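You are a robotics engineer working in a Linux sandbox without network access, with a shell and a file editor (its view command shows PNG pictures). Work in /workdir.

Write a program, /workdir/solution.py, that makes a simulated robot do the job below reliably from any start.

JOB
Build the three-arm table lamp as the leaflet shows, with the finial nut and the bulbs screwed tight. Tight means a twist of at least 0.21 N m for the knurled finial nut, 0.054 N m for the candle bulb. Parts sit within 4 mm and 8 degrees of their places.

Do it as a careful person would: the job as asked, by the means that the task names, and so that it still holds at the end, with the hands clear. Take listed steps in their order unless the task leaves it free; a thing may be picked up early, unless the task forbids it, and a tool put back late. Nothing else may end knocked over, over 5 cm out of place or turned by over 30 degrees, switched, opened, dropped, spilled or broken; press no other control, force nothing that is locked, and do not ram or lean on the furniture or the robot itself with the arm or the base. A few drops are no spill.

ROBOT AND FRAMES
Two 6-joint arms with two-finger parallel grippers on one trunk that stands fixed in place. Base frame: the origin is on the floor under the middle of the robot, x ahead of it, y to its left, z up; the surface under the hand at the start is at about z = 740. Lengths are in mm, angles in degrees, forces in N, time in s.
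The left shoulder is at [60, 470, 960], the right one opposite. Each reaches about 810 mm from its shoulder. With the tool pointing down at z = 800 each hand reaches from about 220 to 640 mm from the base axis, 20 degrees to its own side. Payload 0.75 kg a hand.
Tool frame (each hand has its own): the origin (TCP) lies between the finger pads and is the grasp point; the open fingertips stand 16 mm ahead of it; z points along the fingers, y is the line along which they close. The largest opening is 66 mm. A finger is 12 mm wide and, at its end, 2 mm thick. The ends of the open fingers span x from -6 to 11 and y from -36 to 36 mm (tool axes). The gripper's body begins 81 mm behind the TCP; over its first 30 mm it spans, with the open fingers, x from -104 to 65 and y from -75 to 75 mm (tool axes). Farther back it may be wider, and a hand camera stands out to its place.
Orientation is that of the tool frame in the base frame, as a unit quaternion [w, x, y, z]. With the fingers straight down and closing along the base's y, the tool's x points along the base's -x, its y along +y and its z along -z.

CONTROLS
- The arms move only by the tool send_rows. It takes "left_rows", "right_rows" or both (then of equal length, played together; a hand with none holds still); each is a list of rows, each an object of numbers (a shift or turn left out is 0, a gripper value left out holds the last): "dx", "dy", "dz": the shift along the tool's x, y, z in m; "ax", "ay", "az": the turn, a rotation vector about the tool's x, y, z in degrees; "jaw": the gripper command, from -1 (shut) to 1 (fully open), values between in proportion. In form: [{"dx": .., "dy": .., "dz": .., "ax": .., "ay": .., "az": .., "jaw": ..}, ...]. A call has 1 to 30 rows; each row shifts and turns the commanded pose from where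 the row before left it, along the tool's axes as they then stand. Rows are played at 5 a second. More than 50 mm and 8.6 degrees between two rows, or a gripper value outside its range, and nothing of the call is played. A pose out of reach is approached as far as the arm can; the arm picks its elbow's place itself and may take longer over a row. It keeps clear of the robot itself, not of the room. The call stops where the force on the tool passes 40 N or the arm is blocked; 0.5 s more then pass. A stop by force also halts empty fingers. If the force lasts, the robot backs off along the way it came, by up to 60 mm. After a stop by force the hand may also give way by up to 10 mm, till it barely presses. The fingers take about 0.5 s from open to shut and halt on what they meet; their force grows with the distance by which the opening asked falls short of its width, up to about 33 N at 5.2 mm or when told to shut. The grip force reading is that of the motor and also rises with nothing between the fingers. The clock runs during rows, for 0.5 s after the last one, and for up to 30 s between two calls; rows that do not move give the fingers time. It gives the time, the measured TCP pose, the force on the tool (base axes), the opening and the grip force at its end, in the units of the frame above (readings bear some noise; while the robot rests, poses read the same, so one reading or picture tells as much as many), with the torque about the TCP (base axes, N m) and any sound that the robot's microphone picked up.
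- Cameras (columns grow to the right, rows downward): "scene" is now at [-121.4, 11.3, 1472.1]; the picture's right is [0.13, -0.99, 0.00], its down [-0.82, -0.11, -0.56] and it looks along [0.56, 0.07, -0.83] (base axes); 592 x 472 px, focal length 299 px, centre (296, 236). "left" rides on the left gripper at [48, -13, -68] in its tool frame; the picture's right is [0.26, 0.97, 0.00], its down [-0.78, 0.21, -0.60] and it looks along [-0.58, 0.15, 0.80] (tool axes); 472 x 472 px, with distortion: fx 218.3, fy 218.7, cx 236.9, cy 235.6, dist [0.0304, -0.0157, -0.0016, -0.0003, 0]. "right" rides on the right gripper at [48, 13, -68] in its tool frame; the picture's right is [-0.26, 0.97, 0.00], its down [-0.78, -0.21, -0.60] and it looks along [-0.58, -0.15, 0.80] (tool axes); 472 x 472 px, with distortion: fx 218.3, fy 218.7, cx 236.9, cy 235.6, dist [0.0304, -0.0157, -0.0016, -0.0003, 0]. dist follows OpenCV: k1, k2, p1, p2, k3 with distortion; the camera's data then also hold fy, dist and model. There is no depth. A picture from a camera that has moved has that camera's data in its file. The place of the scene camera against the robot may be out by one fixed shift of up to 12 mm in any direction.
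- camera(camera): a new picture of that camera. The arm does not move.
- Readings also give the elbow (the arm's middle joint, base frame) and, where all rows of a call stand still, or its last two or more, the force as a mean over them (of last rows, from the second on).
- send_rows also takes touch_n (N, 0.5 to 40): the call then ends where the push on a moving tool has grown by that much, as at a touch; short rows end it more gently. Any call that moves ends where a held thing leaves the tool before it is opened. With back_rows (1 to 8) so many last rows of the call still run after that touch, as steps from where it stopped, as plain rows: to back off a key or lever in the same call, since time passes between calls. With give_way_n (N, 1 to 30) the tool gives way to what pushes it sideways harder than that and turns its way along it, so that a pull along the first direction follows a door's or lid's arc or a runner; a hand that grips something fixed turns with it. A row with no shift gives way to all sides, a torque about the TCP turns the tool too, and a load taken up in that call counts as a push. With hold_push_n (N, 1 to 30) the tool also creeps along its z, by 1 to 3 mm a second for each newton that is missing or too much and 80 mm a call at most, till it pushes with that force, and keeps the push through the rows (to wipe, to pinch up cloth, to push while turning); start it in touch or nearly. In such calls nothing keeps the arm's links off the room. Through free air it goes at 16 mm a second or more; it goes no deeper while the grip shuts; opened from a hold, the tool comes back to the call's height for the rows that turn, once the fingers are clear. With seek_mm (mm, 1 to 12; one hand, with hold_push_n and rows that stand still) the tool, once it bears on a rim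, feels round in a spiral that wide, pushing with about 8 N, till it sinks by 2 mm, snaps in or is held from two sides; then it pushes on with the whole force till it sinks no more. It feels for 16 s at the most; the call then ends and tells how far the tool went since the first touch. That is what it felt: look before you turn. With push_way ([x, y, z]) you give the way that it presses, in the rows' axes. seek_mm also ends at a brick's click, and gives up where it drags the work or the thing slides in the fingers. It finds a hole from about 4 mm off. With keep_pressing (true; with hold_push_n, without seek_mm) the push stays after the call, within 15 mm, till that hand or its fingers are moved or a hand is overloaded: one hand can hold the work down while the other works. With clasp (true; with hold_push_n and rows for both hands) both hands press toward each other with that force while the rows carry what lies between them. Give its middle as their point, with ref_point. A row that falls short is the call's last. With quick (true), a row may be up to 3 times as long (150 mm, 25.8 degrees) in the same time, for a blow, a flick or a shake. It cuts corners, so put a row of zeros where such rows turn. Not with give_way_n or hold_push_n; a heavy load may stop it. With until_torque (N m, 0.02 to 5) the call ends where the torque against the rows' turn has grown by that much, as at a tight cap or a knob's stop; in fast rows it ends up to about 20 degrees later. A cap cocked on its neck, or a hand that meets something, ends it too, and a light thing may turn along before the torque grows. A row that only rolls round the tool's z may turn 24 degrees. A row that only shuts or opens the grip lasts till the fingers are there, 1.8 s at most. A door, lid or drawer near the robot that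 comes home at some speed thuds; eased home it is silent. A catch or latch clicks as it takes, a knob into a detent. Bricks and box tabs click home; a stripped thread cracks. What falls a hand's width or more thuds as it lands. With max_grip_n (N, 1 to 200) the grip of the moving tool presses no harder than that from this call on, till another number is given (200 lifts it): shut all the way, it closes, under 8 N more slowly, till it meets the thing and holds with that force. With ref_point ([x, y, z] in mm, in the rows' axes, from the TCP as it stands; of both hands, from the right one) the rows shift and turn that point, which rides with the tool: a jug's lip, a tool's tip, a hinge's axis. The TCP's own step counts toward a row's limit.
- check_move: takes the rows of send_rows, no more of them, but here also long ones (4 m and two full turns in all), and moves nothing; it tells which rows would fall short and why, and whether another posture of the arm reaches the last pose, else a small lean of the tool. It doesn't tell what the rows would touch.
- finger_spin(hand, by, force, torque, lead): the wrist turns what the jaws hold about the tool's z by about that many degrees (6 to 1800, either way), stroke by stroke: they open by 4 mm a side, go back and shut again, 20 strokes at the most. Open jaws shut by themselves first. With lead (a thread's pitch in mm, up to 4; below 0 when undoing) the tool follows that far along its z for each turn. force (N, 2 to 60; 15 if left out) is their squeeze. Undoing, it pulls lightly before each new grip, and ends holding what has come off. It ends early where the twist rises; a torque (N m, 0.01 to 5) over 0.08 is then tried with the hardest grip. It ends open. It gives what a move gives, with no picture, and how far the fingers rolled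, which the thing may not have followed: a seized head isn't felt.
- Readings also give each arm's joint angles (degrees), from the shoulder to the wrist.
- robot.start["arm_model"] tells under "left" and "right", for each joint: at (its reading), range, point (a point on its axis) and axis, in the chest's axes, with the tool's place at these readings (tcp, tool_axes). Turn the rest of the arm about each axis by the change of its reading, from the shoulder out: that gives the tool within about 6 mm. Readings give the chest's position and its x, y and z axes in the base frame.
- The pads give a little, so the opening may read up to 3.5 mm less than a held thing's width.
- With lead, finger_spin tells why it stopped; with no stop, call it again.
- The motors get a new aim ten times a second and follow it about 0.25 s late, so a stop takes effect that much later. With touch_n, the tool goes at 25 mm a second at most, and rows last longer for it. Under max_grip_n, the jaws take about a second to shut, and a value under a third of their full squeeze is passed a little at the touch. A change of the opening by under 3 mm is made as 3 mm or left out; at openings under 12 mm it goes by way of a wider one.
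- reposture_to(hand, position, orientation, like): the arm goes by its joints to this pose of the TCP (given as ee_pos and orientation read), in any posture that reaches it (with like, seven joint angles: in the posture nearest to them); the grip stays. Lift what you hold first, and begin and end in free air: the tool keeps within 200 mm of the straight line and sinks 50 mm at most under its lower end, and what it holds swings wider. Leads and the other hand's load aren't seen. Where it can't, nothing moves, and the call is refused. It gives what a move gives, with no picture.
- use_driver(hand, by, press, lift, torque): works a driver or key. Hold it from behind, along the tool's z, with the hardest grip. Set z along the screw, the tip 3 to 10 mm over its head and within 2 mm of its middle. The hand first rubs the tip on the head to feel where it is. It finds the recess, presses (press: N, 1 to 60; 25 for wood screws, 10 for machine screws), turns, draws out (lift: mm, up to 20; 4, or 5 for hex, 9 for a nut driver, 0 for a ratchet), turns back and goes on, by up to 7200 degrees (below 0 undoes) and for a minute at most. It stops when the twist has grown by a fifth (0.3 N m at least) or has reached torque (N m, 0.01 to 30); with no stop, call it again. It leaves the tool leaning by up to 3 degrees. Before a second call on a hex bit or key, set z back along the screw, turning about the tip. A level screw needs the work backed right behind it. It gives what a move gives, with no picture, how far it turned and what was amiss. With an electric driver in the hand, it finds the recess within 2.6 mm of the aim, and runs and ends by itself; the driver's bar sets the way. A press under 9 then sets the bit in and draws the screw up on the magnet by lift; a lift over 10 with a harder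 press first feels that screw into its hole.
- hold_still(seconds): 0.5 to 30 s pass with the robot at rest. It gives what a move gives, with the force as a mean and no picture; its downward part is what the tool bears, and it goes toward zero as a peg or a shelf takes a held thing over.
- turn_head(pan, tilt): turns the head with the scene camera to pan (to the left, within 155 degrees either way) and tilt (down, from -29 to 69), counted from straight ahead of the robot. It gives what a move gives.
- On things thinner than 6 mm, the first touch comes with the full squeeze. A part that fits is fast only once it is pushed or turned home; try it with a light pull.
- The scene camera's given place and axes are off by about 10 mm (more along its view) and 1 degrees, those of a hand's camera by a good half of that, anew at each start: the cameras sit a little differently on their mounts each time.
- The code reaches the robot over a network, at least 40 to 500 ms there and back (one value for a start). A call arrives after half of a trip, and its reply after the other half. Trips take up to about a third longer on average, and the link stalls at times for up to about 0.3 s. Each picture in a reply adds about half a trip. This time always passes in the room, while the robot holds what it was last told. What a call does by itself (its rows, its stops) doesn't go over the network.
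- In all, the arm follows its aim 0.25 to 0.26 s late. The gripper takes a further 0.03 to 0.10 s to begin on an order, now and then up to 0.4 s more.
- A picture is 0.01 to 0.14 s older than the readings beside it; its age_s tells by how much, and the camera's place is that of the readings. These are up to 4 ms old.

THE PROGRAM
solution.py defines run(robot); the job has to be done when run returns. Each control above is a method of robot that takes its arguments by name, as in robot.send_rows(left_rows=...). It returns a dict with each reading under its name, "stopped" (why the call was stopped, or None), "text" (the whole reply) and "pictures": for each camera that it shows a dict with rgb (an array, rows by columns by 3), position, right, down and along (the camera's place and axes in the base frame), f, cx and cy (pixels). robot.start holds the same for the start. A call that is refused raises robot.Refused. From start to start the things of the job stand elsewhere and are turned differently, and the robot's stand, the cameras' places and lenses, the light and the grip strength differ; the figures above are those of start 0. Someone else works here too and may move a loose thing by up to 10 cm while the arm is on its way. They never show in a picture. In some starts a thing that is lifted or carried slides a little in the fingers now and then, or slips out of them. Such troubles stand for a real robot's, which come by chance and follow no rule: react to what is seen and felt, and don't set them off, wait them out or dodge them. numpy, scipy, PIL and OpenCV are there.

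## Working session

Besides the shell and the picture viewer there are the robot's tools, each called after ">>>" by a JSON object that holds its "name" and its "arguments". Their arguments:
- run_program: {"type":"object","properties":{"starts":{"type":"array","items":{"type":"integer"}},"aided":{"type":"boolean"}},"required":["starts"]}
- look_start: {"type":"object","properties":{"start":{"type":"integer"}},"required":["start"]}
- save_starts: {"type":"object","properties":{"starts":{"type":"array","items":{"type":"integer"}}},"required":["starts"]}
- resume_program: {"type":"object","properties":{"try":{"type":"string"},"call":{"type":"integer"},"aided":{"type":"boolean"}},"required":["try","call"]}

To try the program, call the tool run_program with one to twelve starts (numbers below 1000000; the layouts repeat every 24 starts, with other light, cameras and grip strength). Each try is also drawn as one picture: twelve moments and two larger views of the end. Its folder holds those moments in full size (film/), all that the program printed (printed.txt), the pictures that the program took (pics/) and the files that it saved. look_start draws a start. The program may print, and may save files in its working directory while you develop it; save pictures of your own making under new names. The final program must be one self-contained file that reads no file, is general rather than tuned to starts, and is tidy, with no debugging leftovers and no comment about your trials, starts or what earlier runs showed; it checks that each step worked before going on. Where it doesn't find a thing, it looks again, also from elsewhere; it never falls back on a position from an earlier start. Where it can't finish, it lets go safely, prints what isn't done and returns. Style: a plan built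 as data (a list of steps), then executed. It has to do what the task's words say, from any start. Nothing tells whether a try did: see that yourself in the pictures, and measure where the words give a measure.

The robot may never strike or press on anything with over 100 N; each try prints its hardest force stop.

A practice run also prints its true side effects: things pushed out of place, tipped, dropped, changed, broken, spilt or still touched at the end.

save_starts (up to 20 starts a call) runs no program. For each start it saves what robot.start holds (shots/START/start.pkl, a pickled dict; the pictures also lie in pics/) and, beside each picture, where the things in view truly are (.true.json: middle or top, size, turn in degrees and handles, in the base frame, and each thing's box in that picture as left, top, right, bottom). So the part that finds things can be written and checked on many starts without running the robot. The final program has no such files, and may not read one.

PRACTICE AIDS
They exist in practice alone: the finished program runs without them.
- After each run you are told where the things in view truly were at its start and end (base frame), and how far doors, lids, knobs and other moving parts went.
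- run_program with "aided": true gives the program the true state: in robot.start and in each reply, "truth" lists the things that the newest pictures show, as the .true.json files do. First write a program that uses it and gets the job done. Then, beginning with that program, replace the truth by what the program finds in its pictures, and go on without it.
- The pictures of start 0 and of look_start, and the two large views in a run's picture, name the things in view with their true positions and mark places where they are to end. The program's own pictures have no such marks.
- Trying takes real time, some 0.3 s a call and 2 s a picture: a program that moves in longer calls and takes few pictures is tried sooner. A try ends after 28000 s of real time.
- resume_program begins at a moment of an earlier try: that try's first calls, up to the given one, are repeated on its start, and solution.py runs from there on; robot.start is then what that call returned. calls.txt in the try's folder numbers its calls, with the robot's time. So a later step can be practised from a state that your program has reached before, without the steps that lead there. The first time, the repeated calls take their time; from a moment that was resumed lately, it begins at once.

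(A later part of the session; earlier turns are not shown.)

```bash
cd /workdir/dev; ls src; wc -l src/*; tail -60 ../runs/060_start58/printed.txt | cut -c1-220
```

```text
00_head.py
10_geometry.py
20_arm.py
25_shapes.py
30_view.py
35_calibrate.py
40_fit.py
42_find.py
45_room.py
50_hand.py
55_grasp.py
60_planner.py
70_job.py
    22 src/00_head.py
    67 src/10_geometry.py
    85 src/20_arm.py
   277 src/25_shapes.py
    87 src/30_view.py
   119 src/35_calibrate.py
   163 src/40_fit.py
   153 src/42_find.py
   150 src/45_room.py
   151 src/50_hand.py
   169 src/55_grasp.py
   299 src/60_planner.py
   605 src/70_job.py
  2347 total
At mount hub - the hub isn't where it was
At mount arm 1 - the right hand was stopped: stopped in row 4 (right hand): the held thing left the tool; the commanded pose is now the measured one
At mount arm 2 - no way to bring the arm to its place
At mount arm 2 - no way to bring the arm to its place
At mount arm 2 - no way to bring the arm to its place
At mount arm 2 - no way to bring the arm to its place
At mount arm 2 - no way to bring the arm to its place
At mount arm 2 - no room to put the arm down
At mount arm 2 - no way to bring the arm to its place
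At mount arm 2 - no room to put the arm down
```

```bash
cd /workdir/dev; cat src/70_job*
```

```text
# ------------------------------------------------------------------ handling the parts

# Joint angles, the same for either arm: well above the table, and from which the cameras see all of it.
PARKED = np.array([0.0, -22.0, 108.0, 0.0, 94.0, 0.0])
SURVEY = np.array([[17, -5, 119, -35, 51, -132], [25, 27, 69, -32, 95, -71], [36, 8, 98, -29, 85, -69],
                   [16, 43, 36, 23, 114, -50], [-25, -4, 111, 37, 85, -4], [30, 22, 70, 18, 82, -7],
                   [59, -10, 112, -20, 86, 7], [44, 13, 84, -8, 74, 25], [26, 32, 65, 37, 98, 27],
                   [22, 21, 88, 61, 50, 77], [24, 39, 51, 41, 87, 99], [34, 10, 96, 33, 48, 138]], float)
NEARBY = leaps_along((X, (-9, 0, 9)), (Y, (-9, 0, 9)))
SLIDES = leaps_along((X, (-5, 0, 5)), (Z, (-5, 0, 5)), (4, (-14, 0, 14)))
SLIPS = np.vstack([leaps_along((X, range(-16, 17, 8)), (Z, range(-8, 25, 8)), (4, range(-28, 29, 14))),
                   leaps_along((3, (-7, 0, 7)), (5, (-7, 0, 7)))])
ASKEW = leaps_along((3, (-9, 0, 9)), (4, (-9, 0, 9)))
SWIVELS = leaps_along((5, (-10, -5, 5, 10)))
SEEN, WELL_SEEN = 0.2, 0.36     # shares of a part's lines that must show
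PECKS, PECK_STEP = 18, 2.8


def pinch(part):
    """The frame in the tool at which the fingers grip a part."""
    return shift(FINGERTIP - UP * grip_on(part).depth)


def visible(part):
    """Which of the six ways to move show in a picture; a ball's tilt doesn't."""
    return np.array([1, 1, 1] + [part.kind != "bead"] * 3)


def holds_badly(hand):
    """Whether the part in a hand has slid to the fingers' edge, or can't be made out between them."""
    return hand.load is not None and (hand.puzzled or hand.opening < grip_on(hand.load).width - 5)


class Hunch:
    """The odds of a seat being so far from where it was seen.  A camera judges least well along its line of sight."""

    def __init__(self, line_of_sight, play):
        self.play, self.places, along = play, grid_over((-6, -6), (6.1, 6.1), 0.25), unit(line_of_sight * [1, 1, 0])
        self.odds = (5 + (self.places @ along / 1.5) ** 2 + (self.places @ np.cross(UP, along) / 0.9) ** 2) ** -3.5

    def likeliest(self):
        return self.places.reshape(-1, 3)[ndimage.gaussian_filter(self.odds, 2.7 * self.play).argmax()]

    def rule_out(self, place):
        self.odds *= 1 - 0.9 * ramp(length(self.places - place), self.play + 0.4, self.play - 0.4)


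class Worker:
    """Finds, takes and puts down parts, and checks each of these by sight and feel."""

    def __init__(self, robot):
        self.hands = [Hand(robot, side) for side in ("left", "right")]
        self.room = self.planner = self.foot = None
        self.attempt = None     # the tool pose at which a hand last set out to take or leave something

    # Getting about.

    def swing(self, hand, joints, opening=None):
        obstacles, load = self.room.obstacles([hand.load]), hand.load and hand.load.seat_skin
        hand.swing(plan_route(hand.arm, hand.joints, joints, lambda way: obstacles.gap(hand.arm, way, hand.opening, load)),
                   opening)

    def park(self, hand):
        if effort(hand.joints, PARKED) > 40:
            self.swing(hand, PARKED)

    def travel(self, hand, joints, opening=None):
        """Takes a hand to a posture, with the other one out of its way."""
        if np.isnan(joints).any():
            raise Trouble(f"the {hand.side} hand can't reach there")
        self.park(self.hands[hand is self.hands[0]])
        self.swing(hand, joints, opening)

    def back_out(self, hand, speed=0.4):
        way_out, hand.way_out = hand.way_out, None
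        if way_out is not None:
            hand.glide(way_out, speed)

    # Looking.

    def look_from(self, hand, postures):
        views = []
        for joints in postures:
            try:
                self.travel(hand, joints, None if hand.load else FULL_OPENING)
            except Trouble:
                continue
            views.append(hand.look())
        return views

    def search(self, part):
        """Looks for a part that isn't seen where it should be: first near there, then all over the table."""
        near, find = np.array([*part.middle[:2], MAT_TOP]), self.find_lamp if part is self.foot else self.find_part
        hand = min(self.hands, key=lambda hand: length(near - hand.arm.shoulder) + 400 * bool(hand.load))
        views = self.look_from(hand, self.planner.outlooks(hand, near, 5, 290 if part is self.foot else 190))
        if not find(part, Volume(views, self.room.mat, near - 150, near + 150), WELL_SEEN):
            views += [view for hand in self.hands for view in self.look_from(hand, SURVEY)]
            if not find(part, Volume(views, self.room.mat, *WORK_SPACE), SEEN + 0.05):
                raise Trouble(f"the {part.kind} isn't to be found")
        part.lost = False

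    def find_part(self, part, volume, enough):
        for found in volume.find([part.kind], self.room.besides([part]), self.room.fixed, [RESTS]):
            if found.support > enough + 0.04 * (part.kind != "arm"):
                part.seat, part.host, part.fallen = found.seat, None, found.fallen
                return True
        return part.host is not None and self.find_on_seat(part, nearest_views(volume.views, part.middle, 4), enough - 0.05)

    def find_on_seat(self, part, views, enough):
        """Whether a part shows at its seat.  A shade that several pictures show askew on its pan counts as loose."""
        self.locate_lamp(views[::-1], part.middle, part.host)
        turning, may_lean = 2 * (part.kind in ("hub", "arm")), part.kind == "shade"
        found = best_fit([part], views, part.pose, [1.5, 1.5, 2, 2, 2, turning], self.room.besides([part]), ASKEW,
                         may_lean * WELL_SEEN)
        askew = may_lean and length(found.step[3:5]) > 6.5
        if found.support < enough or askew and len(views) == 1:
            return False
        if askew:
            part.put(found.motion @ part.pose, None)
        else:
            part.move(turned_about(part.pose[:3, 3], found.step[5]))
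        return True

    def find_lamp(self, foot, volume, enough):
        """Tries the lamp, turned every way, where it stood and wherever the colours suit its foot."""
        lamp, axes, fits = self.room.family(foot), shift(foot.pose[:3, 3]), []
        turns = range(-60, 60, 10) if self.planner.mounted("hub") else [0]
        for guess in [foot] + [guesses[0] for guesses in volume.guesses("foot", 0, True)][:3]:
            leaps = [np.r_[(guess.pose - axes)[:2, 3], 0, 0, 0, turn] for turn in turns]
            views = nearest_views(volume.views, guess.middle, 4)[::-1]
            tried = [fit(lamp, views[-1:], axes, [5, 5, 1, 0, 0, 4], (), (9, 4, 2), leap) for leap in leaps]
            leap = max(tried, key=lambda found: found.support).step
            fits.append(fit(lamp, views, axes, [3, 3, 1, 0, 0, 2], self.room.besides(lamp), leap=leap))
        best = max(fits, key=lambda found: found.support)
        found = best.support > (SEEN + 0.05 if length(best.step[:3]) < 10 else enough)
        if found:
            foot.move(best.motion)
        return found

    def locate(self, part, views):
        """Measures a part that lies on the table.  Drops the earlier pictures if it has moved since."""
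        afloat, standing = self.room.mat.afloat(part), abs(part.pose[Z, Z]) > 0.995
        if abs(afloat) < 2.5:
            part.move(shift(0, 0, -afloat))
        tilt, turn = (0.3, 3 * (part.kind in ("hub", "arm"))) if standing else (4, 5)
        spread = [3, 3, 0.8 if abs(afloat) < 2.5 else 3, tilt, tilt, turn]
        found = best_fit([part], views, shift(part.middle), spread, self.room.besides([part]), NEARBY, WELL_SEEN)
        if len(views) > 1 and found.latest < 0.5 * found.support:
            del views[:-1]
            return self.locate(part, views)
        if found.support < SEEN:
            part.lost = True
            raise Trouble(f"the {part.kind} isn't where it was")
        part.move(found.motion)

    def locate_lamp(self, views, point, host=None, turns=()):
        """Measures the lamp, most exactly at this point, and then the host's play on it."""
        self.foot.move(shift(0, 0, MAT_TOP - self.foot.pose[Z, 3]))
        lamp, axes = self.room.family(self.foot), shift(point)
        turning = 1.5 if any(part.kind == "hub" for part in lamp) else 0
        leaps = [to_step(inverse(axes) @ turned_about(self.foot.middle, turn) @ axes) for turn in turns]
        found = best_fit(lamp, views, axes, [2, 2, 1, 0.3, 0.3, turning], self.room.besides(lamp),
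                         [*leaps, *NEARBY], WELL_SEEN + 0.05 if leaps else SEEN + 0.05)
        if found.lines < 60 and found.support < 0.5:
            return
        if min(found.support, found.latest + 0.05) < SEEN:
            self.foot.lost = True
            raise Trouble("the lamp isn't where it was")
        self.foot.move(axes @ from_step(found.step * [1, 1, 1, 0, 0, 1]) @ inverse(axes))
        if found.support < WELL_SEEN + 0.1 and len(self.planner.mounted("arm")) == 3:
            self.locate_arms(views[-1:])
        if host not in (None, self.foot):
            family = self.room.family(host)
            spread, reach = ([0.4, 0.4, 0.4, 0.8, 0.8, 2], 3) if host.kind == "hub" else ([1.5, 1.5, 0.8, 0, 0.4, 1.5], 5)
            pose = fit(family, views, host.pose, spread, self.room.besides(family), (reach, 3, 1.5, 1.2)).motion @ host.pose
            self.foot.move(shift((pose - host.pose)[:3, 3]))
            host.put(pose, host.host)

    def locate_arms(self, views):
        """Measures how each arm stands within its play.  What they have all turned by, the hub has."""
        hub, arms = self.planner.mounted("hub")[0], self.planner.mounted("arm")
        for arm in arms:
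            family = self.room.family(arm)
            found = best_fit(family, views, arm.pose, [0.8, 0.3, 1, 0, 0, 2], self.room.besides(family), SWIVELS, WELL_SEEN)
            if found.support > WELL_SEEN and found.lines > 60:
                arm.seat = arm.seat @ spin(Z, found.step[5])
        turn = np.mean([wrapped(bearing(arm.seat[:3, X]), 120) for arm in arms])
        hub.seat = hub.seat @ spin(Z, turn)
        for arm in arms:
            arm.seat = arm.seat @ spin(Z, -turn * (1 + HOLE / SOCKET))

    def note_load(self, hand, view, spread):
        """Measures how the held part sits in the fingers, and notes how it looks there."""
        part, others = hand.load, self.room.besides([hand.load])
        axes, shows = hand.pose @ pinch(part), visible(part)
        found = fit([part], [view], axes, shows * spread, others, (5, 2.5, 1.2))
        if found.support < SEEN + 0.1 and found.lines > 50:
            far = best_fit([part], [view], axes, shows * [2.5, 0.7, 2.5, 3, 5, 3], others, np.unique(shows * SLIPS, axis=0), 1)
            found = far if far.support > found.support + 0.15 else found
        part.move(found.motion)
        hand.tracing = Tracing(part, view, others)
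        hand.puzzled = found.support < SEEN - 0.07 and found.lines > 50 and part.kind != "arm"

    def examine(self, hand):
        """Looks whether the held part has slid in the fingers, and how far.  Returns the picture."""
        part, view = hand.load, hand.look()
        if hand.opening < grip_on(part).width * 0.6:
            raise Trouble(f"the {part.kind} has left the fingers")
        axes, others, unmoved = hand.pose @ pinch(part), self.room.besides([part]), hand.tracing.kept(view)
        if unmoved < 0.7:
            spread, leaps = visible(part) * [2.5, 0.5, 2.5, 1, 5, 1], visible(part) * SLIDES
            found = best_fit([hand.tracing], [view], axes, spread, others, leaps, 0.6 * hand.tracing.support)
            if found.support / hand.tracing.support < 0.4 > unmoved:
                found = best_fit([part], [view], axes, spread, others, leaps, 1)
            elif found.support / hand.tracing.support < unmoved + 0.08 + 4 / max(found.lines, 1):
                return view
            part.move(found.motion)
            self.note_load(hand, view, 0.25 * np.abs(found.step))
        return view

    # Taking and putting down.

    def close_on(self, part, transfer):
        """Comes up to a part, measuring it on the way, and grips it."""
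        hand, grip, views = transfer.hand, grip_on(part), []
        self.attempt = part.pose @ transfer.grasp
        self.travel(hand, hand.arm.joints_for(backed(self.attempt, 65)), transfer.openings[0])
        hand.way_out = hand.pose
        for distance in (30, 10, 0):
            views.append(hand.look())
            if part in self.room.family(self.foot):
                self.locate_lamp(views[-2:], carried(part.pose, UP * grip.height), part)
            else:
                self.locate(part, views)
            hand.glide(backed(part.pose @ transfer.grasp, distance), free=distance > 0)
        hand.shut(grip.force)
        if not -5 < hand.opening - grip.width < 3.5:
            hand.open(transfer.openings[0])
            part.lost = part.host is None
            raise Trouble(f"the fingers didn't close on the {part.kind}")

    def take(self, part, transfer):
        hand, lift = transfer.hand, self.planner.lift(part)
        self.close_on(part, transfer)
        miss = to_step(inverse(hand.pose @ pinch(part)) @ part.pose @ transfer.grasp @ pinch(part))
        centred = from_step(miss * [1, 0, 1, 0, 1, 0])      # the fingers have pushed it to their middle
        part.seat, part.host = pinch(part) @ centred @ inverse(transfer.grasp @ pinch(part)), hand
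        hand.load, hand.way_out = part, raised(hand.pose, lift)
        self.note_load(hand, hand.look(), [0.7, 0.4, 0.7, 0.7, 1.5, 0.7])
        self.back_out(hand, 0.15)
        self.examine(hand)

    def let_go(self, hand, opening):
        hand.glide(hand.pose, free=False)
        hand.open(opening)
        hand.load, hand.goal, hand.way_out = None, None, backed(hand.pose, 50)
        self.back_out(hand)

    def set_down(self, hand, goal, opening):
        """Puts the held part on the mat."""
        part = hand.load
        self.travel(hand, hand.arm.joints_for(goal.tool(part, 32)))
        self.examine(hand)
        hand.way_out = hand.pose
        hand.glide(goal.tool(part, 10))
        hand.glide(goal.tool(part, -3), 0.12, free=False)
        self.examine(hand)
        if goal.offset(part)[Z] > (25 if hand.puzzled else 4.5):
            raise Trouble(f"the {part.kind} doesn't come down to the mat")
        part.put(shift(goal.offset(part) * [1, 1, 0]) @ goal.pose, None)
        self.let_go(hand, opening)
        self.locate(part, [hand.look()])

    def put_on(self, hand, goal, opening):
        """Lowers the held part onto its seat on the lamp, feeling for it round where it is seen."""
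        part, views, hand.goal = hand.load, [], goal

        def measure():
            views.append(self.examine(hand))
            if holds_badly(hand):
                raise Trouble(f"the {part.kind} sits badly in the fingers")
            self.locate_lamp(views[:1] + views[1:][-1:], carried(goal.pose, UP * goal.entry), goal.host)
< truncated lines 285-299 >
...ead(hand, goal) if goal.turn else entered and self.push_home(hand, goal, landing, slack):
                break
            hunch.rule_out(landing)
        else:
            raise Trouble(f"the {part.kind} won't go on")
        part.put(goal.pose, goal.host)
        part.fallen = False
        self.let_go(hand, opening)
        part.lost = not self.find_on_seat(part, [hand.look()], SEEN)
        if part.lost:
            raise Trouble(f"the {part.kind} isn't seen on its seat")

    def peck(self, hand, goal, aim):
        """Lowers the held part by small steps till it is held up.  Returns whether it has gone past the entry."""
        part, lags = hand.load, []
        for target in np.arange(goal.offset(part)[Z] - PECK_STEP, goal.entry - 20, -PECK_STEP):
            hand.glide(goal.tool(part, target, aim), 0.12, free=False)
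            height = goal.offset(part)[Z]
            lags.append(height - target)
            if height < goal.entry - 4.5 or lags[-1] - min(lags) > grip_on(part).give + 3 * (height > goal.entry + 2.5):
                break
        return height < max(goal.entry - 4.5, 1.5)

    def push_home(self, hand, goal, landing, slack):
        """Slides a part that has entered down to its seat, or else off again.  Returns whether it is home."""
        part = hand.load
        for target in [*np.arange(goal.entry - 22, 8, -45), -goal.press]:
            hand.glide(goal.tool(part, target, landing), 0.15, free=False)
            self.examine(hand)
            if goal.offset(part)[Z] > (target + 8 if target > 0 else slack):
                hand.glide(goal.tool(part, goal.entry + 13, landing), 0.2, free=False)
                return False
        return True

    def catch_thread(self, hand, goal):
        """Turns the held part on, and tries it with a light pull.  Turns it back if it has come along."""
        centre = hand.load.pose[:3, 3]
        hand.twirl(centre, goal.turn, -2.5, 0.4)
        rest = hand.pose
        hand.glide(raised(rest, 7.5), 0.12, free=False)
        if (hand.pose - rest)[Z, 3] < 3.2 or hand.force[Z] < -10:
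            hand.glide(rest, 0.12, free=False)
            return True
        hand.glide(raised(rest, 14), 0.2, free=False)
        hand.twirl(centre, -goal.turn)
        return False

    def bring(self, part, goal):
        """Takes a part to its goal, by way of the mat if no one grasp serves at both ends."""
        for _ in range(4):
            if part.host not in self.hands:
                self.take(part, self.planner.next_leg(part, goal)[0])
            anew = goal.host and holds_badly(part.host)
            transfer, leg = self.planner.next_leg(part, self.planner.nearest_place(part) if anew else goal)
            turned = replace(leg, seat=leg.seat @ spin(Z, transfer.spin))
            self.attempt = turned.pose @ transfer.grasp
            (self.put_on if leg.host else self.set_down)(transfer.hand, turned, transfer.openings[1])
            if leg is goal:
                return
        raise Trouble(f"the {part.kind} doesn't get to its place")

    def shove(self, handles, moved, way, turn, speed):
        """Grips the lamp by one of the handles, and takes a part of it along a way and round its rod."""
        def course():
            return shift(np.linspace(np.zeros(3), way, 29)) @ turned_about(self.foot.pose[:3, 3], np.linspace(0, turn, 29))

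        handle, transfer = self.planner.handle(handles, moved, course())
        self.close_on(handle, transfer)
        hand, motions = transfer.hand, course()
        poses = motions @ hand.pose
        try:
            hand.trace(poses[1:], speed, free=False)
            lag = (poses[-1] - hand.pose)[:3, 3] * [1, 1, 0]
            if 5 < length(lag) < 35:
                hand.glide(shift(lag) @ poses[-1], speed, free=False)
        finally:
            moved.move(motions[length((poses - hand.pose)[:, :3, 3]).argmin()])
            self.let_go(hand, transfer.openings[1])
        self.locate_lamp([hand.look()], handle.middle, moved)

    def unload(self, for_good=False):
        """Puts down what the hands hold, to be taken anew.  An upright arm is better kept, as it would topple."""
        for part in [hand.load for hand in self.hands if hand.load]:
            if for_good or part.kind != "arm" or part.fallen:
                self.bring(part, self.planner.nearest_place(part))

    def shun_attempt(self):
        if self.attempt is not None:
            self.planner.shunned.append(self.attempt)
        self.attempt = None

    def back_off(self):
        """After trouble: notes what has left the fingers and whether the lamp may have moved, and leaves tight places."""
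        for hand in self.hands:
            part, goal, hand.goal = hand.load, hand.goal, None
            if part and hand.opening < grip_on(part).width * 0.6:
                over_seat = goal and length(goal.offset(part)[:2]) < 25
                part.put(*((goal.pose, goal.host) if over_seat else (part.pose, None)))
                part.lost, hand.load = True, None
            if hand.way_out is not None:
                self.foot.lost |= length((hand.pose - self.foot.pose)[:2, 3]) < LAMP_RADIUS + 30
                self.back_out(hand, 0.25)

    def regroup(self):
        """Finds what isn't where it was, the lamp first."""
        self.back_off()
        for part in [self.foot, *self.room.parts]:
            if part.lost:
                self.search(part)


# ------------------------------------------------------------------ the job

@dataclass
class Thread:
    pitch: float
    home: float             # the part's height on its host when it is tight
    force: float
    twist: float            # what it is tightened to, in N m, unless the fingers slip before that
    least: float            # what the job asks for


THREADS = dict(nut=Thread(1.25, 150, 200, 0.285, 0.21), bulb=Thread(2.8, 30.6, 13, 0.12, 0.054))
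WRIST_FRICTION, FIRM = 0.035, 0.085     # in N m; a part that takes a firm twist has come down on its seat
SHORT_STROKE, HARD_STROKES = [9] * 5, 7


class Job(Worker):
    """The steps of the plan.  Each can be begun anew after trouble, and does only what is left of it."""

    site = None

    def survey(self):
        """Looks all over the table with both hands, calibrates the arms from these pictures and finds the parts."""
        views = []
        for joints, hand in itertools.product(SURVEY, self.hands):
            hand.swing([joints], FULL_OPENING)
            views.append(hand.look())
        arms = [hand.arm for hand in self.hands]
        spots = calibrate(arms, views)
        for arm in arms:
            balance_colours(arm, views)
        mat, leaflet = Mat(views), leaflet_points(views, spots)
        volume = Volume(views, mat, *WORK_SPACE)
        parts = volume.find(list(Counter(COUNTS).elements()), [], leaflet, FINDING)
        standing = [part for part in parts if part.kind not in ("arm", "shade") and part.pose[Z, Z] > 0.99]
        bottoms = np.array([part.pose[:3, 3] for part in standing])
        level = levelling(bottoms, mat.floor(bottoms), (4, 2, 1))
        for arm in arms:
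            arm.level = level @ arm.level
        for part in parts:
            part.move(level)
        missing = Counter(COUNTS) - Counter(part.kind for part in parts)
        if missing["foot"]:
            raise Trouble("the foot isn't to be found")
        racks = [carried(shift(*part.pose[:2, 3], MAT_TOP) @ spin(Z, bearing(part.pose[:3, X])), SHAPES["rack"].skin)
                 for part in parts if part.kind == "arm"]
        fixed = np.vstack([leaflet, volume.cloths(parts), *racks])
        parts += [Part(kind, shift(bottoms.mean(0)), lost=True) for kind in missing.elements()]
        self.room = Room(mat, parts, fixed)
        self.planner = Planner(self.room, self.hands)
        self.foot = self.planner.foot

    def mount(self, kind, count=1):
        """Sees to it that so many parts of this kind sit on the lamp."""
        if len(self.planner.mounted(kind)) < count:
            if kind == "arm" and count > 1 and not any(hand.load for hand in self.hands):
                self.turn_hub(self.planner.turn_for_arm())
            self.bring(*self.planner.choose(kind)[1:])

    def set_aside(self, needs_moving):
        for part in [hand.load for hand in self.hands if hand.load] + self.planner.loose():
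            if part.host or needs_moving(part):
                self.bring(part, self.planner.place_aside(part, self.site))

    def draw_foot(self):
        """Clears a lane, and slides the foot by its stem to where the hands reach over the whole lamp."""
        if self.site is None:
            self.site = self.planner.site()
        self.set_aside(lambda part: part.kind != "arm" and self.planner.blocks(part, self.site, FOOT_RADIUS + 25))
        for _ in range(3):
            way = (self.site - self.foot.pose[:3, 3]) * [1, 1, 0]
            if length(way) > 7:
                self.shove(self.planner.mounted("stem"), self.foot, way, 0, 0.2)
        self.site = self.foot.pose[:3, 3]

    def make_room(self):
        """Sets aside what would be hard to take once the lamp has its arms."""
        self.set_aside(lambda part: self.planner.in_the_way(part, self.site))

    def turn_hub(self, turn):
        if abs(turn) > 5:
            self.shove(self.planner.mounted("arm"), self.planner.mounted("hub")[0], np.zeros(3), turn, 0.4)

    def face_arms(self):
        """Turns the hub, which its three arms now keep level, to where the hands reach all sockets."""
        hub = self.planner.mounted("hub")[0]
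        self.turn_hub(self.planner.turn_to_face(hub))
        hub.seat = MOUNTS["hub"].seat @ spin(Z, bearing(hub.seat[:3, X]))

    def tighten(self, kind):
        """Screws home the part of this kind that was put on last, stroke by stroke."""
        for part in self.room.family(self.foot):
            if part.kind == kind and not part.tight:
                self.screw(part, THREADS[kind])

    def screw(self, part, thread):
        """Runs a part down in long strokes, and goes on in short ones once it resists, so that slipping fingers stay on."""
        hand, grasp, arc = self.planner.stroke(part)
        long_stroke, twists = np.diff(np.linspace(0, arc, int(arc / 50) + 2)), [part.twist]
        self.travel(hand, hand.arm.joints_for(withdrawn(shift(part.pose[:3, 3]) @ grasp, hand)), FULL_OPENING)
        hand.way_out = hand.pose
        self.follow_thread(part, thread, hand.look())
        hand.glide(shift(part.pose[:3, 3] + 4 * UP) @ grasp)
        for _ in range(int((part.seat[Z, 3] - thread.home) / thread.pitch * 360 / arc) + 5 + HARD_STROKES):
            self.follow_thread(part, thread, hand.look())
            hand.settle(shift(part.pose[:3, 3]) @ grasp)
            hand.shut(thread.force)
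            try:
                steps = SHORT_STROKE[:arc // 9] if twists[-1] > FIRM else long_stroke
                turned, twist = self.stroke(hand, part, thread, steps, thread.twist if twists[-1] > FIRM else FIRM)
            finally:
                hand.open(grip_on(part).width + 14)
                hand.way_out = withdrawn(hand.pose, hand)
            twists.append(twist)
            done = twist > thread.twist or np.sum(np.array(twists) > FIRM) > HARD_STROKES
            if done:
                break
            hand.twirl(part.pose[:3, 3], turned, free=True)
            hand.way_out = withdrawn(hand.pose, hand)
        hand.open(FULL_OPENING)
        self.back_out(hand)
        self.follow_thread(part, thread, hand.look())
        part.tight = done and part.seat[Z, 3] < thread.home + 2
        if not part.tight:
            raise Trouble(f"the {part.kind} doesn't get tight")
        if part.twist < thread.least:
            print(f"The {part.kind} isn't quite tight: the fingers slip on it at {part.twist:.2f} N m.")

    def follow_thread(self, part, thread, view):
        """Measures how far down its thread the part has come."""
        self.locate_lamp([view], part.middle, part.host, turns=(-20, -10))
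        found = fit([part], [view], part.pose, [0.3, 0.3, 0.7, 0, 0, 0], self.room.besides([part]), (4, 2, 1.2))
        part.seat = raised(part.seat, max(found.step[Z], thread.home - part.seat[Z, 3]))

    def stroke(self, hand, part, thread, steps, enough):
        """Turns the gripped part clockwise by steps.  Returns how far, and the greatest twist it took near its home."""
        grip, start, turned, sunk, most = grip_on(part), hand.pose, 0.0, 0.0, 0.0
        if abs(hand.opening - grip.width) > 5:
            raise Trouble(f"the fingers didn't close on the {part.kind}")
        centre = carried(start, carried(inverse(start) @ part.pose, UP * grip.height) * [1, 0, 1])
        for step in steps:
            sinking, shares = min(thread.pitch * step / 360, part.seat[Z, 3] - thread.home), np.linspace(0, 1, 12)[1:]
            hand.trace(shift(0, 0, -sunk - sinking * shares) @ turned_about(centre, -turned - step * shares) @ start, 0.8, False)
            part.seat, turned, sunk = raised(part.seat, -sinking), turned + step, sunk + sinking
            if part.seat[Z, 3] < thread.home + 2:
                most = max(most, -hand.twist - WRIST_FRICTION)
                part.twist = max(part.twist, most)
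            if most > enough:
                break
        return turned, most

    def finish(self):
        for hand in self.hands:
            self.park(hand)

    def give_up(self):
        """Puts down what the hands hold, and takes them clear."""
        for action in (self.back_off, lambda: self.unload(for_good=True), self.finish):
            with suppress(Trouble):
                action()


PLAN = [("survey",), ("mount", "stem"), ("mount", "bead"), ("draw_foot",), ("make_room",), ("mount", "hub"),
        *[("mount", "arm", count) for count in (1, 2, 3)], ("face_arms",), ("mount", "cover"), ("mount", "nut"), ("tighten", "nut"),
        *[("mount", kind, count) for kind in ("pan", "sleeve") for count in (1, 2, 3)],
        *[step for count in (1, 2, 3) for step in (("mount", "bulb", count), ("tighten", "bulb"))],
        *[("mount", "shade", count) for count in (1, 2, 3)], ("finish",)]
ATTEMPTS = 8


def carry_out(job, step):
    """Tries a step till it has worked."""
    for attempt in range(ATTEMPTS):
        try:
            if job.room:
                job.regroup()
            if attempt % 2:
                job.unload(for_good=attempt > 3)
            getattr(job, step[0])(*step[1:])
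            job.attempt = None
            return True
        except Trouble as trouble:
            print("At", *step, "-", trouble)
            job.shun_attempt()
    return False


def run(robot):
    job = Job(robot)
    for number, step in enumerate(PLAN):
        if not carry_out(job, step):
            print("Not done:", "; ".join(" ".join(map(str, left)) for left in PLAN[number:]))
            if job.room:
                job.give_up()
            return
    print("The lamp is built.")
```

```bash
cd /workdir/dev; cat src/60_planner*
```

```text
# ------------------------------------------------------------------ planning

# For each part, the kind of its host and its goal there.
MOUNTS = dict(stem=Goal("foot", shift(0, 0, 36), 124), bead=Goal("foot", shift(0, 0, 72), 88),
              hub=Goal("foot", shift(0, 0, 102), 58, period=120), arm=Goal("hub", shift(HOLE, 0, 27), 20.8, 4, period=360),
              cover=Goal("foot", shift(0, 0, 136), 24), nut=Goal("foot", shift(0, 0, 158), 2, turn=-220),
              pan=Goal("arm", shift(SOCKET, 0, 10), 34, 7), sleeve=Goal("arm", shift(SOCKET, 0, 13.4), 30.6),
              bulb=Goal("arm", shift(SOCKET, 0, 37.2), 7, 1.3, press=6), shade=Goal("arm", shift(SOCKET, 0, 13.4), 87, 4.2, 2))
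THIRDS, FACINGS = np.array([0, 120, 240]), np.arange(0, 120, 5)
FOOT_RADIUS, LAMP_RADIUS = 66.0, 116.0
EASY_TRANSFER, STOPOVER_COST = 40.0, 25.0


def excess(value, easy, limit):
    """A cost that begins where a value is no longer easy, and is 10 at its limit."""
    return 10 * np.maximum(0, (value - easy) / (limit - easy)) ** 3


def level_distance(points, others):
    """From each of the points to the nearest of the others, as seen from above."""
    return cKDTree(others[:, :2]).query(points[..., :2])[0]


def girth(part):
    return length((part.skin - part.middle)[:, :2]).max()


def least_cost(part, ways):
    return best_transfer(grasps_of(part), ways, ways, 360, 100).cost / 2


class Planner:
    """Chooses hands, grasps and places.  It moves nothing."""

    def __init__(self, room, hands):
        self.room, self.hands = room, hands
        self.foot = room.of_kind("foot")[0]
        self.shunned = []       # tool poses at which something went wrong

    def spans(self, points):
        """How far the points are from each hand's shoulder, as seen from above."""
        return length((points[..., None, :] - [hand.arm.shoulder for hand in self.hands])[..., :2])

    def nearest_hand(self, point):
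        return self.hands[self.spans(point).argmin()]

    def loose(self):
        return [part for part in self.room.besides([self.foot]) if part.host is None]

    # Where the lamp is built.

    def facing_costs(self, sites):
        """For each site and each bearing of the lamp's arms, how hard the sockets are to reach."""
        spans = self.spans(sites[..., None, None, :] + (HOLE + SOCKET) * spin(Z, FACINGS[:, None] + THIRDS)[..., :3, X])
        return (excess(spans.min(-1), 500, 548) + 0.2 * excess(spans.max(-1), 640, 760) + 0.002 * spans.min(-1)).sum(-1)

    def lane(self, sites):
        return np.linspace(self.foot.pose[:3, 3], sites, 12, axis=-2)

    def blocks(self, part, sites, radius):
        """Whether a part is in the foot's lane to each site, or within a radius of the site."""
        gaps = length((self.lane(sites) - part.middle)[..., :2]) - girth(part)
        return (gaps.min(-1) < FOOT_RADIUS + 8) | (gaps[..., -1] < radius)

    def site(self):
        """Where the foot should stand for a hand to reach the nut and each bulb from straight above."""
        sites = grid_over((320, -260), (600, 260), 6, MAT_TOP).reshape(-1, 3)
        sites = sites[self.room.mat.depth(sites) > 35]
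        spans, low = self.spans(sites), self.room.fixed[self.room.fixed[:, Z] < MAT_TOP + 60]
        costs = (self.facing_costs(sites).min(-1) + excess(spans.min(-1), 500, 548) + excess(spans[:, 1], 540, 620)
                 + excess(-self.room.mat.depth(sites), -FOOT_RADIUS - 5, -42)
                 + excess(-level_distance(self.lane(sites), low).min(-1), -FOOT_RADIUS - 30, -FOOT_RADIUS - 8)
                 + 0.01 * length(sites - self.foot.pose[:3, 3])
                 + sum(1.5 * self.blocks(part, sites, LAMP_RADIUS) for part in self.loose() if part.kind != "arm"))
        return sites[costs.argmin()]

    def built_at(self, site):
        """Points on the lamp as it will stand at the site with its arms."""
        poses = dict(foot=shift(site) @ spin(Z, FACINGS[self.facing_costs(site).argmin(), None]))
        for kind in ("hub", "nut", "arm", "pan"):
            poses[kind] = poses[MOUNTS[kind].host] @ spin(Z, THIRDS if kind == "arm" else 0) @ MOUNTS[kind].seat
        return np.vstack([points for kind in poses for points in carried(poses[kind], SHAPES[kind].skin)])

    def later_points(self, part, site):
        """What will stand round a part once the lamp has its arms."""
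        gone = [part, *self.room.family(self.foot), *self.room.of_kind("arm"), *self.room.of_kind("hub")]
        return np.vstack([self.room.points(gone), self.built_at(site)])

    def later_cost(self, part, pose, site):
        """How hard it will be to take the part from this pose then."""
        hands = [self.nearest_hand(site)] if part.kind == "nut" else self.hands
        obstacles = Obstacles(self.later_points(part, site), self.room.headroom)
        return least_cost(part, self.ways_to_take(part, pose, obstacles, hands, part.kind == "nut"))

    def in_the_way(self, part, site):
        """Whether a loose part would be hard to take once the lamp has its arms."""
        at_risk = part.kind == "nut" or part.kind not in ("hub", "arm") and self.blocks(part, site, 280)
        return at_risk and self.later_cost(part, part.pose, site) > 15

    def place_aside(self, part, site):
        """A place on the mat where the part is out of the way and easy to take."""
        swept = carried(shift(self.lane(site)), self.foot.shape.skin[::9])
        taken, options = np.vstack([self.room.points([part]), self.built_at(site), *swept]), []
        hands = [self.spans(site).argmin()] if part.kind == "nut" else [0, 1]
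        for goal in self.free_places(part, taken, lambda spots: 0.02 * length(spots - site) + 0.01 * length(
                spots - part.middle) + excess(self.spans(spots)[:, hands].min(-1), 510, 610)):
            later = self.later_cost(part, goal.pose, site)
            if later < 14:
                last_leg = least_cost(part, self.ways_to_give(part, goal, grasps_of(part), self.hands))
                options.append((later + min(self.direct(part, goal).cost, EASY_TRANSFER + STOPOVER_COST + last_leg), goal))
                if options[-1][0] < 20 or len(options) == 5:
                    break
        if not options:
            raise Trouble(f"no room to set the {part.kind} aside")
        return min(options, key=lambda option: option[0])[1]

    def nearest_place(self, part):
        """A place on the mat where the hand that holds a part can put it down, well clear of the lamp."""
        taken, hand = self.room.points([part]), self.hands.index(part.host)
        places = self.free_places(part, taken, lambda spots: 0.01 * length(spots - part.middle) + excess(
            self.spans(spots)[:, hand], 460, 600) + excess(-length(spots - self.foot.pose[:3, 3]), -230, -130))
        for goal in places:
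            if self.direct(part, goal, EASY_TRANSFER).hand:
                return goal
        raise Trouble(f"no room to put the {part.kind} down")

    def free_places(self, part, taken, dislike):
        """Places on the mat that are clear of the taken points, the better ones first."""
        spots = grid_over((215, -450), (660, 450), 10, MAT_TOP).reshape(-1, 3)
        seats, period = [] if part.kind in ("bulb", "arm") else [np.eye(4)], 360 if part.kind == "arm" else 10
        if part.kind in ("bulb", "arm") or part.pose[Z, Z] < 0.5 and part.kind != "pan":
            for tilt in (90, -90) if part.fallen else [0] if part.kind == "arm" else [90]:
                seats += list(spin(Z, SPINS[::9]) @ resting(part.kind, tilt))
        radius = length(carried(seats[-1], part.shape.skin)[:, :2]).max()
        room = level_distance(spots, taken[::3]) - radius
        costs = np.where((room > 10) & (self.room.mat.depth(spots) > radius + 6), dislike(spots) + excess(-room, -50, -10), np.inf)
        for _ in range(24):
            if np.isfinite(costs.min()):
                spot = spots[costs.argmin()]
                costs[length(spots - spot) < 35] = np.inf
                yield from (Goal(None, shift(spot) @ seat, period=period) for seat in seats)

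    # Where the parts go.

    def mounted(self, kind):
        return [part for part in self.room.family(self.foot) if part.kind == kind]

    def askew(self, part):
        return part.host is None and self.room.mat.afloat(part) > 100

    def lift(self, part):
        """How high a part is lifted when it is taken."""
        return 45 + self.askew(part) * MOUNTS[part.kind].entry * 0.7

    def spare(self, kind):
        """The parts of a kind that are still to be mounted, or the one that is in a hand or askew on the lamp."""
        spare = [part for part in self.room.of_kind(kind) if part not in self.mounted(kind)]
        return [part for part in spare if part.host in self.hands or self.askew(part)] or spare

    def goals(self, kind):
        """The places on the lamp that may be filled next by a part of this kind."""
        goal = MOUNTS[kind]
        hosts, mounted, turns = self.mounted(goal.host), self.mounted(kind), [0]
        if goal.host == "arm":
            supply = self.nearest_hand(np.mean([part.middle for part in self.spare(kind)], 0))
            hosts = sorted((arm for arm in hosts if not any(part.host is arm for part in mounted)),
                           key=lambda arm: -length((arm.pose @ goal.seat)[:3, 3] - supply.arm.shoulder))
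        if kind == "arm":
            turns = [turn for turn in THIRDS if all(abs(wrapped(turn - bearing(arm.seat[:3, 3]))) > 60 for arm in mounted)]
        if kind == "hub":
            turns = [self.turn_to_face(self.foot)]
        return [replace(goal, host=hosts[0], seat=spin(Z, turn) @ goal.seat) for turn in turns]

    def turn_to_face(self, part):
        """How far a part on the lamp's rod is from the bearing at which the hands reach all sockets best."""
        costs = self.facing_costs(self.foot.pose[:3, 3])
        return wrapped(FACINGS[costs.argmin()] - bearing(part.pose[:3, X]), 120)

    def choose(self, kind):
        """The easiest of the spare parts of a kind, with its goal and what taking it there costs."""
        return min([(self.direct(part, goal).cost, part, goal) for part in self.spare(kind) for goal in self.goals(kind)],
                   key=lambda option: option[0])

    def turn_for_arm(self):
        """How far to turn the hub so that the next arm goes in easily."""
        hub, costs = self.mounted("hub")[0], {}
        seat = hub.seat
        for turn in (0, -30, 30, -60, 60, -90, 90, -120, 120):
            if min(costs.values(), default=np.inf) > 18 + abs(turn) / 20:
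                hub.seat = seat @ spin(Z, turn)
                costs[turn] = self.choose("arm")[0] + (turn != 0) * (12 + abs(turn) / 20)
        hub.seat = seat
        return min(costs, key=costs.get)

    # How they get there.

    def ways_to_take(self, part, pose, obstacles, hands=None, upright=False):
        return Ways(hands or self.hands, taking(pose @ grasps_of(part), self.lift(part)), grip_on(part).width, obstacles,
                    0.9 if upright else 0.08, self.shunned)

    def ways_to_give(self, part, goal, grasps, hands):
        return Ways(hands, giving(goal.pose @ grasps, goal), grip_on(part).width, self.room.obstacles([part]),
                    1.5 if goal.turn else 0.04, self.shunned, 45 if goal.host else 0)

    def direct(self, part, goal, ceiling=np.inf):
        """The best transfer of a part, from the hand or from where it lies, straight to a goal."""
        if part.host in self.hands:
            grasps = spin(Z, SPINS)[None] @ inverse(part.seat)
            return best_transfer(grasps, None, self.ways_to_give(part, goal, grasps, [part.host]), goal.period, ceiling)
        grasps, take = grasps_of(part), self.ways_to_take(part, part.pose, self.room.obstacles([part]))
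        return best_transfer(grasps, take, self.ways_to_give(part, goal, grasps, self.hands), goal.period, ceiling)

    def next_leg(self, part, goal):
        """How to move a part toward a goal, and where to: there, or to a place where it can be taken anew."""
        best, leg = self.direct(part, goal), goal
        if best.cost > EASY_TRANSFER and (part.kind != "arm" or part.fallen):
            grasps, obstacles, total = grasps_of(part), self.room.obstacles([part]), best.cost
            give = self.ways_to_give(part, goal, grasps, self.hands)
            hands = self.spans(part.middle).argmin(), self.spans(goal.pose[:3, 3]).argmin()
            for stop in self.free_places(part, self.room.points([part]), lambda spots: excess(
                    self.spans(spots)[:, hands], 480, 680).sum(1) + 0.01 * length(spots - part.middle)):
                first = self.direct(part, stop, total - STOPOVER_COST)
                if first.hand:
                    take = self.ways_to_take(part, stop.pose, obstacles)
                    second = best_transfer(grasps, take, give, goal.period, total - STOPOVER_COST - first.cost)
                    if second.hand:
                        best, leg, total = first, stop, first.cost + second.cost + STOPOVER_COST
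                if total < STOPOVER_COST + EASY_TRANSFER and leg is not goal:
                    break
        if not best.hand:
            raise Trouble(f"no way to bring the {part.kind} to its place")
        return best, leg

    def handle(self, handles, moved, motions):
        """By which of the handles, and how, a hand can take part of the lamp through a row of motions."""
        obstacles, options = self.room.obstacles(self.room.family(moved)), []
        for part in handles:
            T, width = part.pose @ grasps_of(part), grip_on(part).width
            take = Ways(self.hands, taking(T)[:4], width, self.room.obstacles([part]), 0.08, self.shunned)
            stops = [*(motion @ T for motion in motions[::4]), backed(motions[-1] @ T, 50)]
            move = Ways(self.hands, [(pose, 0) for pose in stops], width, obstacles, 0, [])
            options.append((part, best_transfer(grasps_of(part), take, move, 360)))
        part, transfer = min(options, key=lambda option: option[1].cost)
        if not transfer.hand:
            raise Trouble(f"no way to move the {moved.kind}")
        return part, transfer

    def stroke(self, part):
        """The best clockwise stroke on an upright part: the hand, the grasp that begins it, and its arc."""
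        grasps, obstacles, options = grasps_of(part), self.room.obstacles([part]), []
        grasps = grasps[grasps[:, 0, Z, Z] < -0.85]
        T, counts = shift(part.pose[:3, 3]) @ grasps, np.arange(1, 29)
        runs = (np.arange(len(SPINS))[:, None] - np.r_[0, counts]) % len(SPINS)
        for hand in self.hands:
            ways = Ways([hand], [(T, 7), (withdrawn(T, hand), 0)], grip_on(part).width, obstacles, 0.8, [])
            for row, joints in enumerate(ways.joints[hand][:, :, 0]):
                costs = ways.costs(hand, row)[0][runs]
                smooth = np.abs(np.diff(joints[runs], axis=1)).max(-1) < 40
                costs = np.maximum.accumulate(np.where(smooth, np.maximum(costs[:, 1:], costs[:, :1]), np.inf), 1) + 400 / counts
                first, count = np.unravel_index(costs.argmin(), costs.shape)
                options.append((costs.min(), hand, grasps[row, first], SPINS[counts[count]]))
        cost, *best = min(options, key=lambda option: option[0])
        if cost > 150:
            raise Trouble(f"no hand can turn the {part.kind}")
        return best

    # Where to look from.

    def viewpoint(self, hand, goal, T):
        """A pose near T from which the camera sees the goal past the held part, and not as it will on the way down."""
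        part, view, entry = hand.load, hand.view, carried(goal.pose, UP * goal.entry)
        marks = goal.host.skin[np.argsort(length(goal.host.skin - entry))[:150:3]]
        offsets = np.array(list(itertools.product(range(-44, 45, 22), range(-44, 45, 22), (0, 25))))
        joints = hand.arm.joints_for(shift(offsets) @ T)
        usable = strain(joints) < max(4, strain(hand.arm.joints_for(T)))
        usable[usable] = self.room.obstacles([part]).gap(hand.arm, joints[usable], hand.opening, part.seat_skin) > 12
        eye = carried(T @ inverse(view.tool), view.eye) - entry
        worth = np.minimum(angle_between(eye + offsets, eye - 25 * UP), 28) / 28 - 0.004 * length(offsets)
        for k in np.flatnonzero(usable):
            points = carried(view.tool @ inverse(T), marks - offsets[k])
            worth[k] += 2 * np.mean(view.shows(view.pixels(points)) & ~hidden(view.eye, points, part.shape, view.tool @ part.seat))
        return shift(offsets[np.where(usable, worth, -1).argmax()]) @ T if usable.any() else T

    def outlooks(self, hand, point, count, distance=150):
        """Postures from which the camera sees a point from different sides."""
        leans = np.arange(-45, 46, 15)[:, None]
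        poses = (shift(point) @ spin(Z, SPINS[::3]) @ spin(Y, leans + 180) @ shift(0.45 * distance, 0, -distance)).reshape(-1, 4, 4)
        joints = hand.arm.joints_for(poses)
        joints = joints[strain(joints) < 4]
        if len(joints):
            joints = joints[self.room.obstacles().gap(hand.arm, joints, FULL_OPENING) > 25]
        eyes, chosen = hand.arm.camera(joints, hand.arm.errors)[:, :3, 3], []
        worth = 150 - angle_between(eyes - point, UP)
        for _ in range(min(count, len(joints))):
            chosen.append(np.argmax(worth - 0.08 * effort(joints, joints[chosen[-1]] if chosen else hand.joints)))
            worth = np.minimum(worth, length(eyes - eyes[chosen[-1]]))
        return joints[chosen]
```

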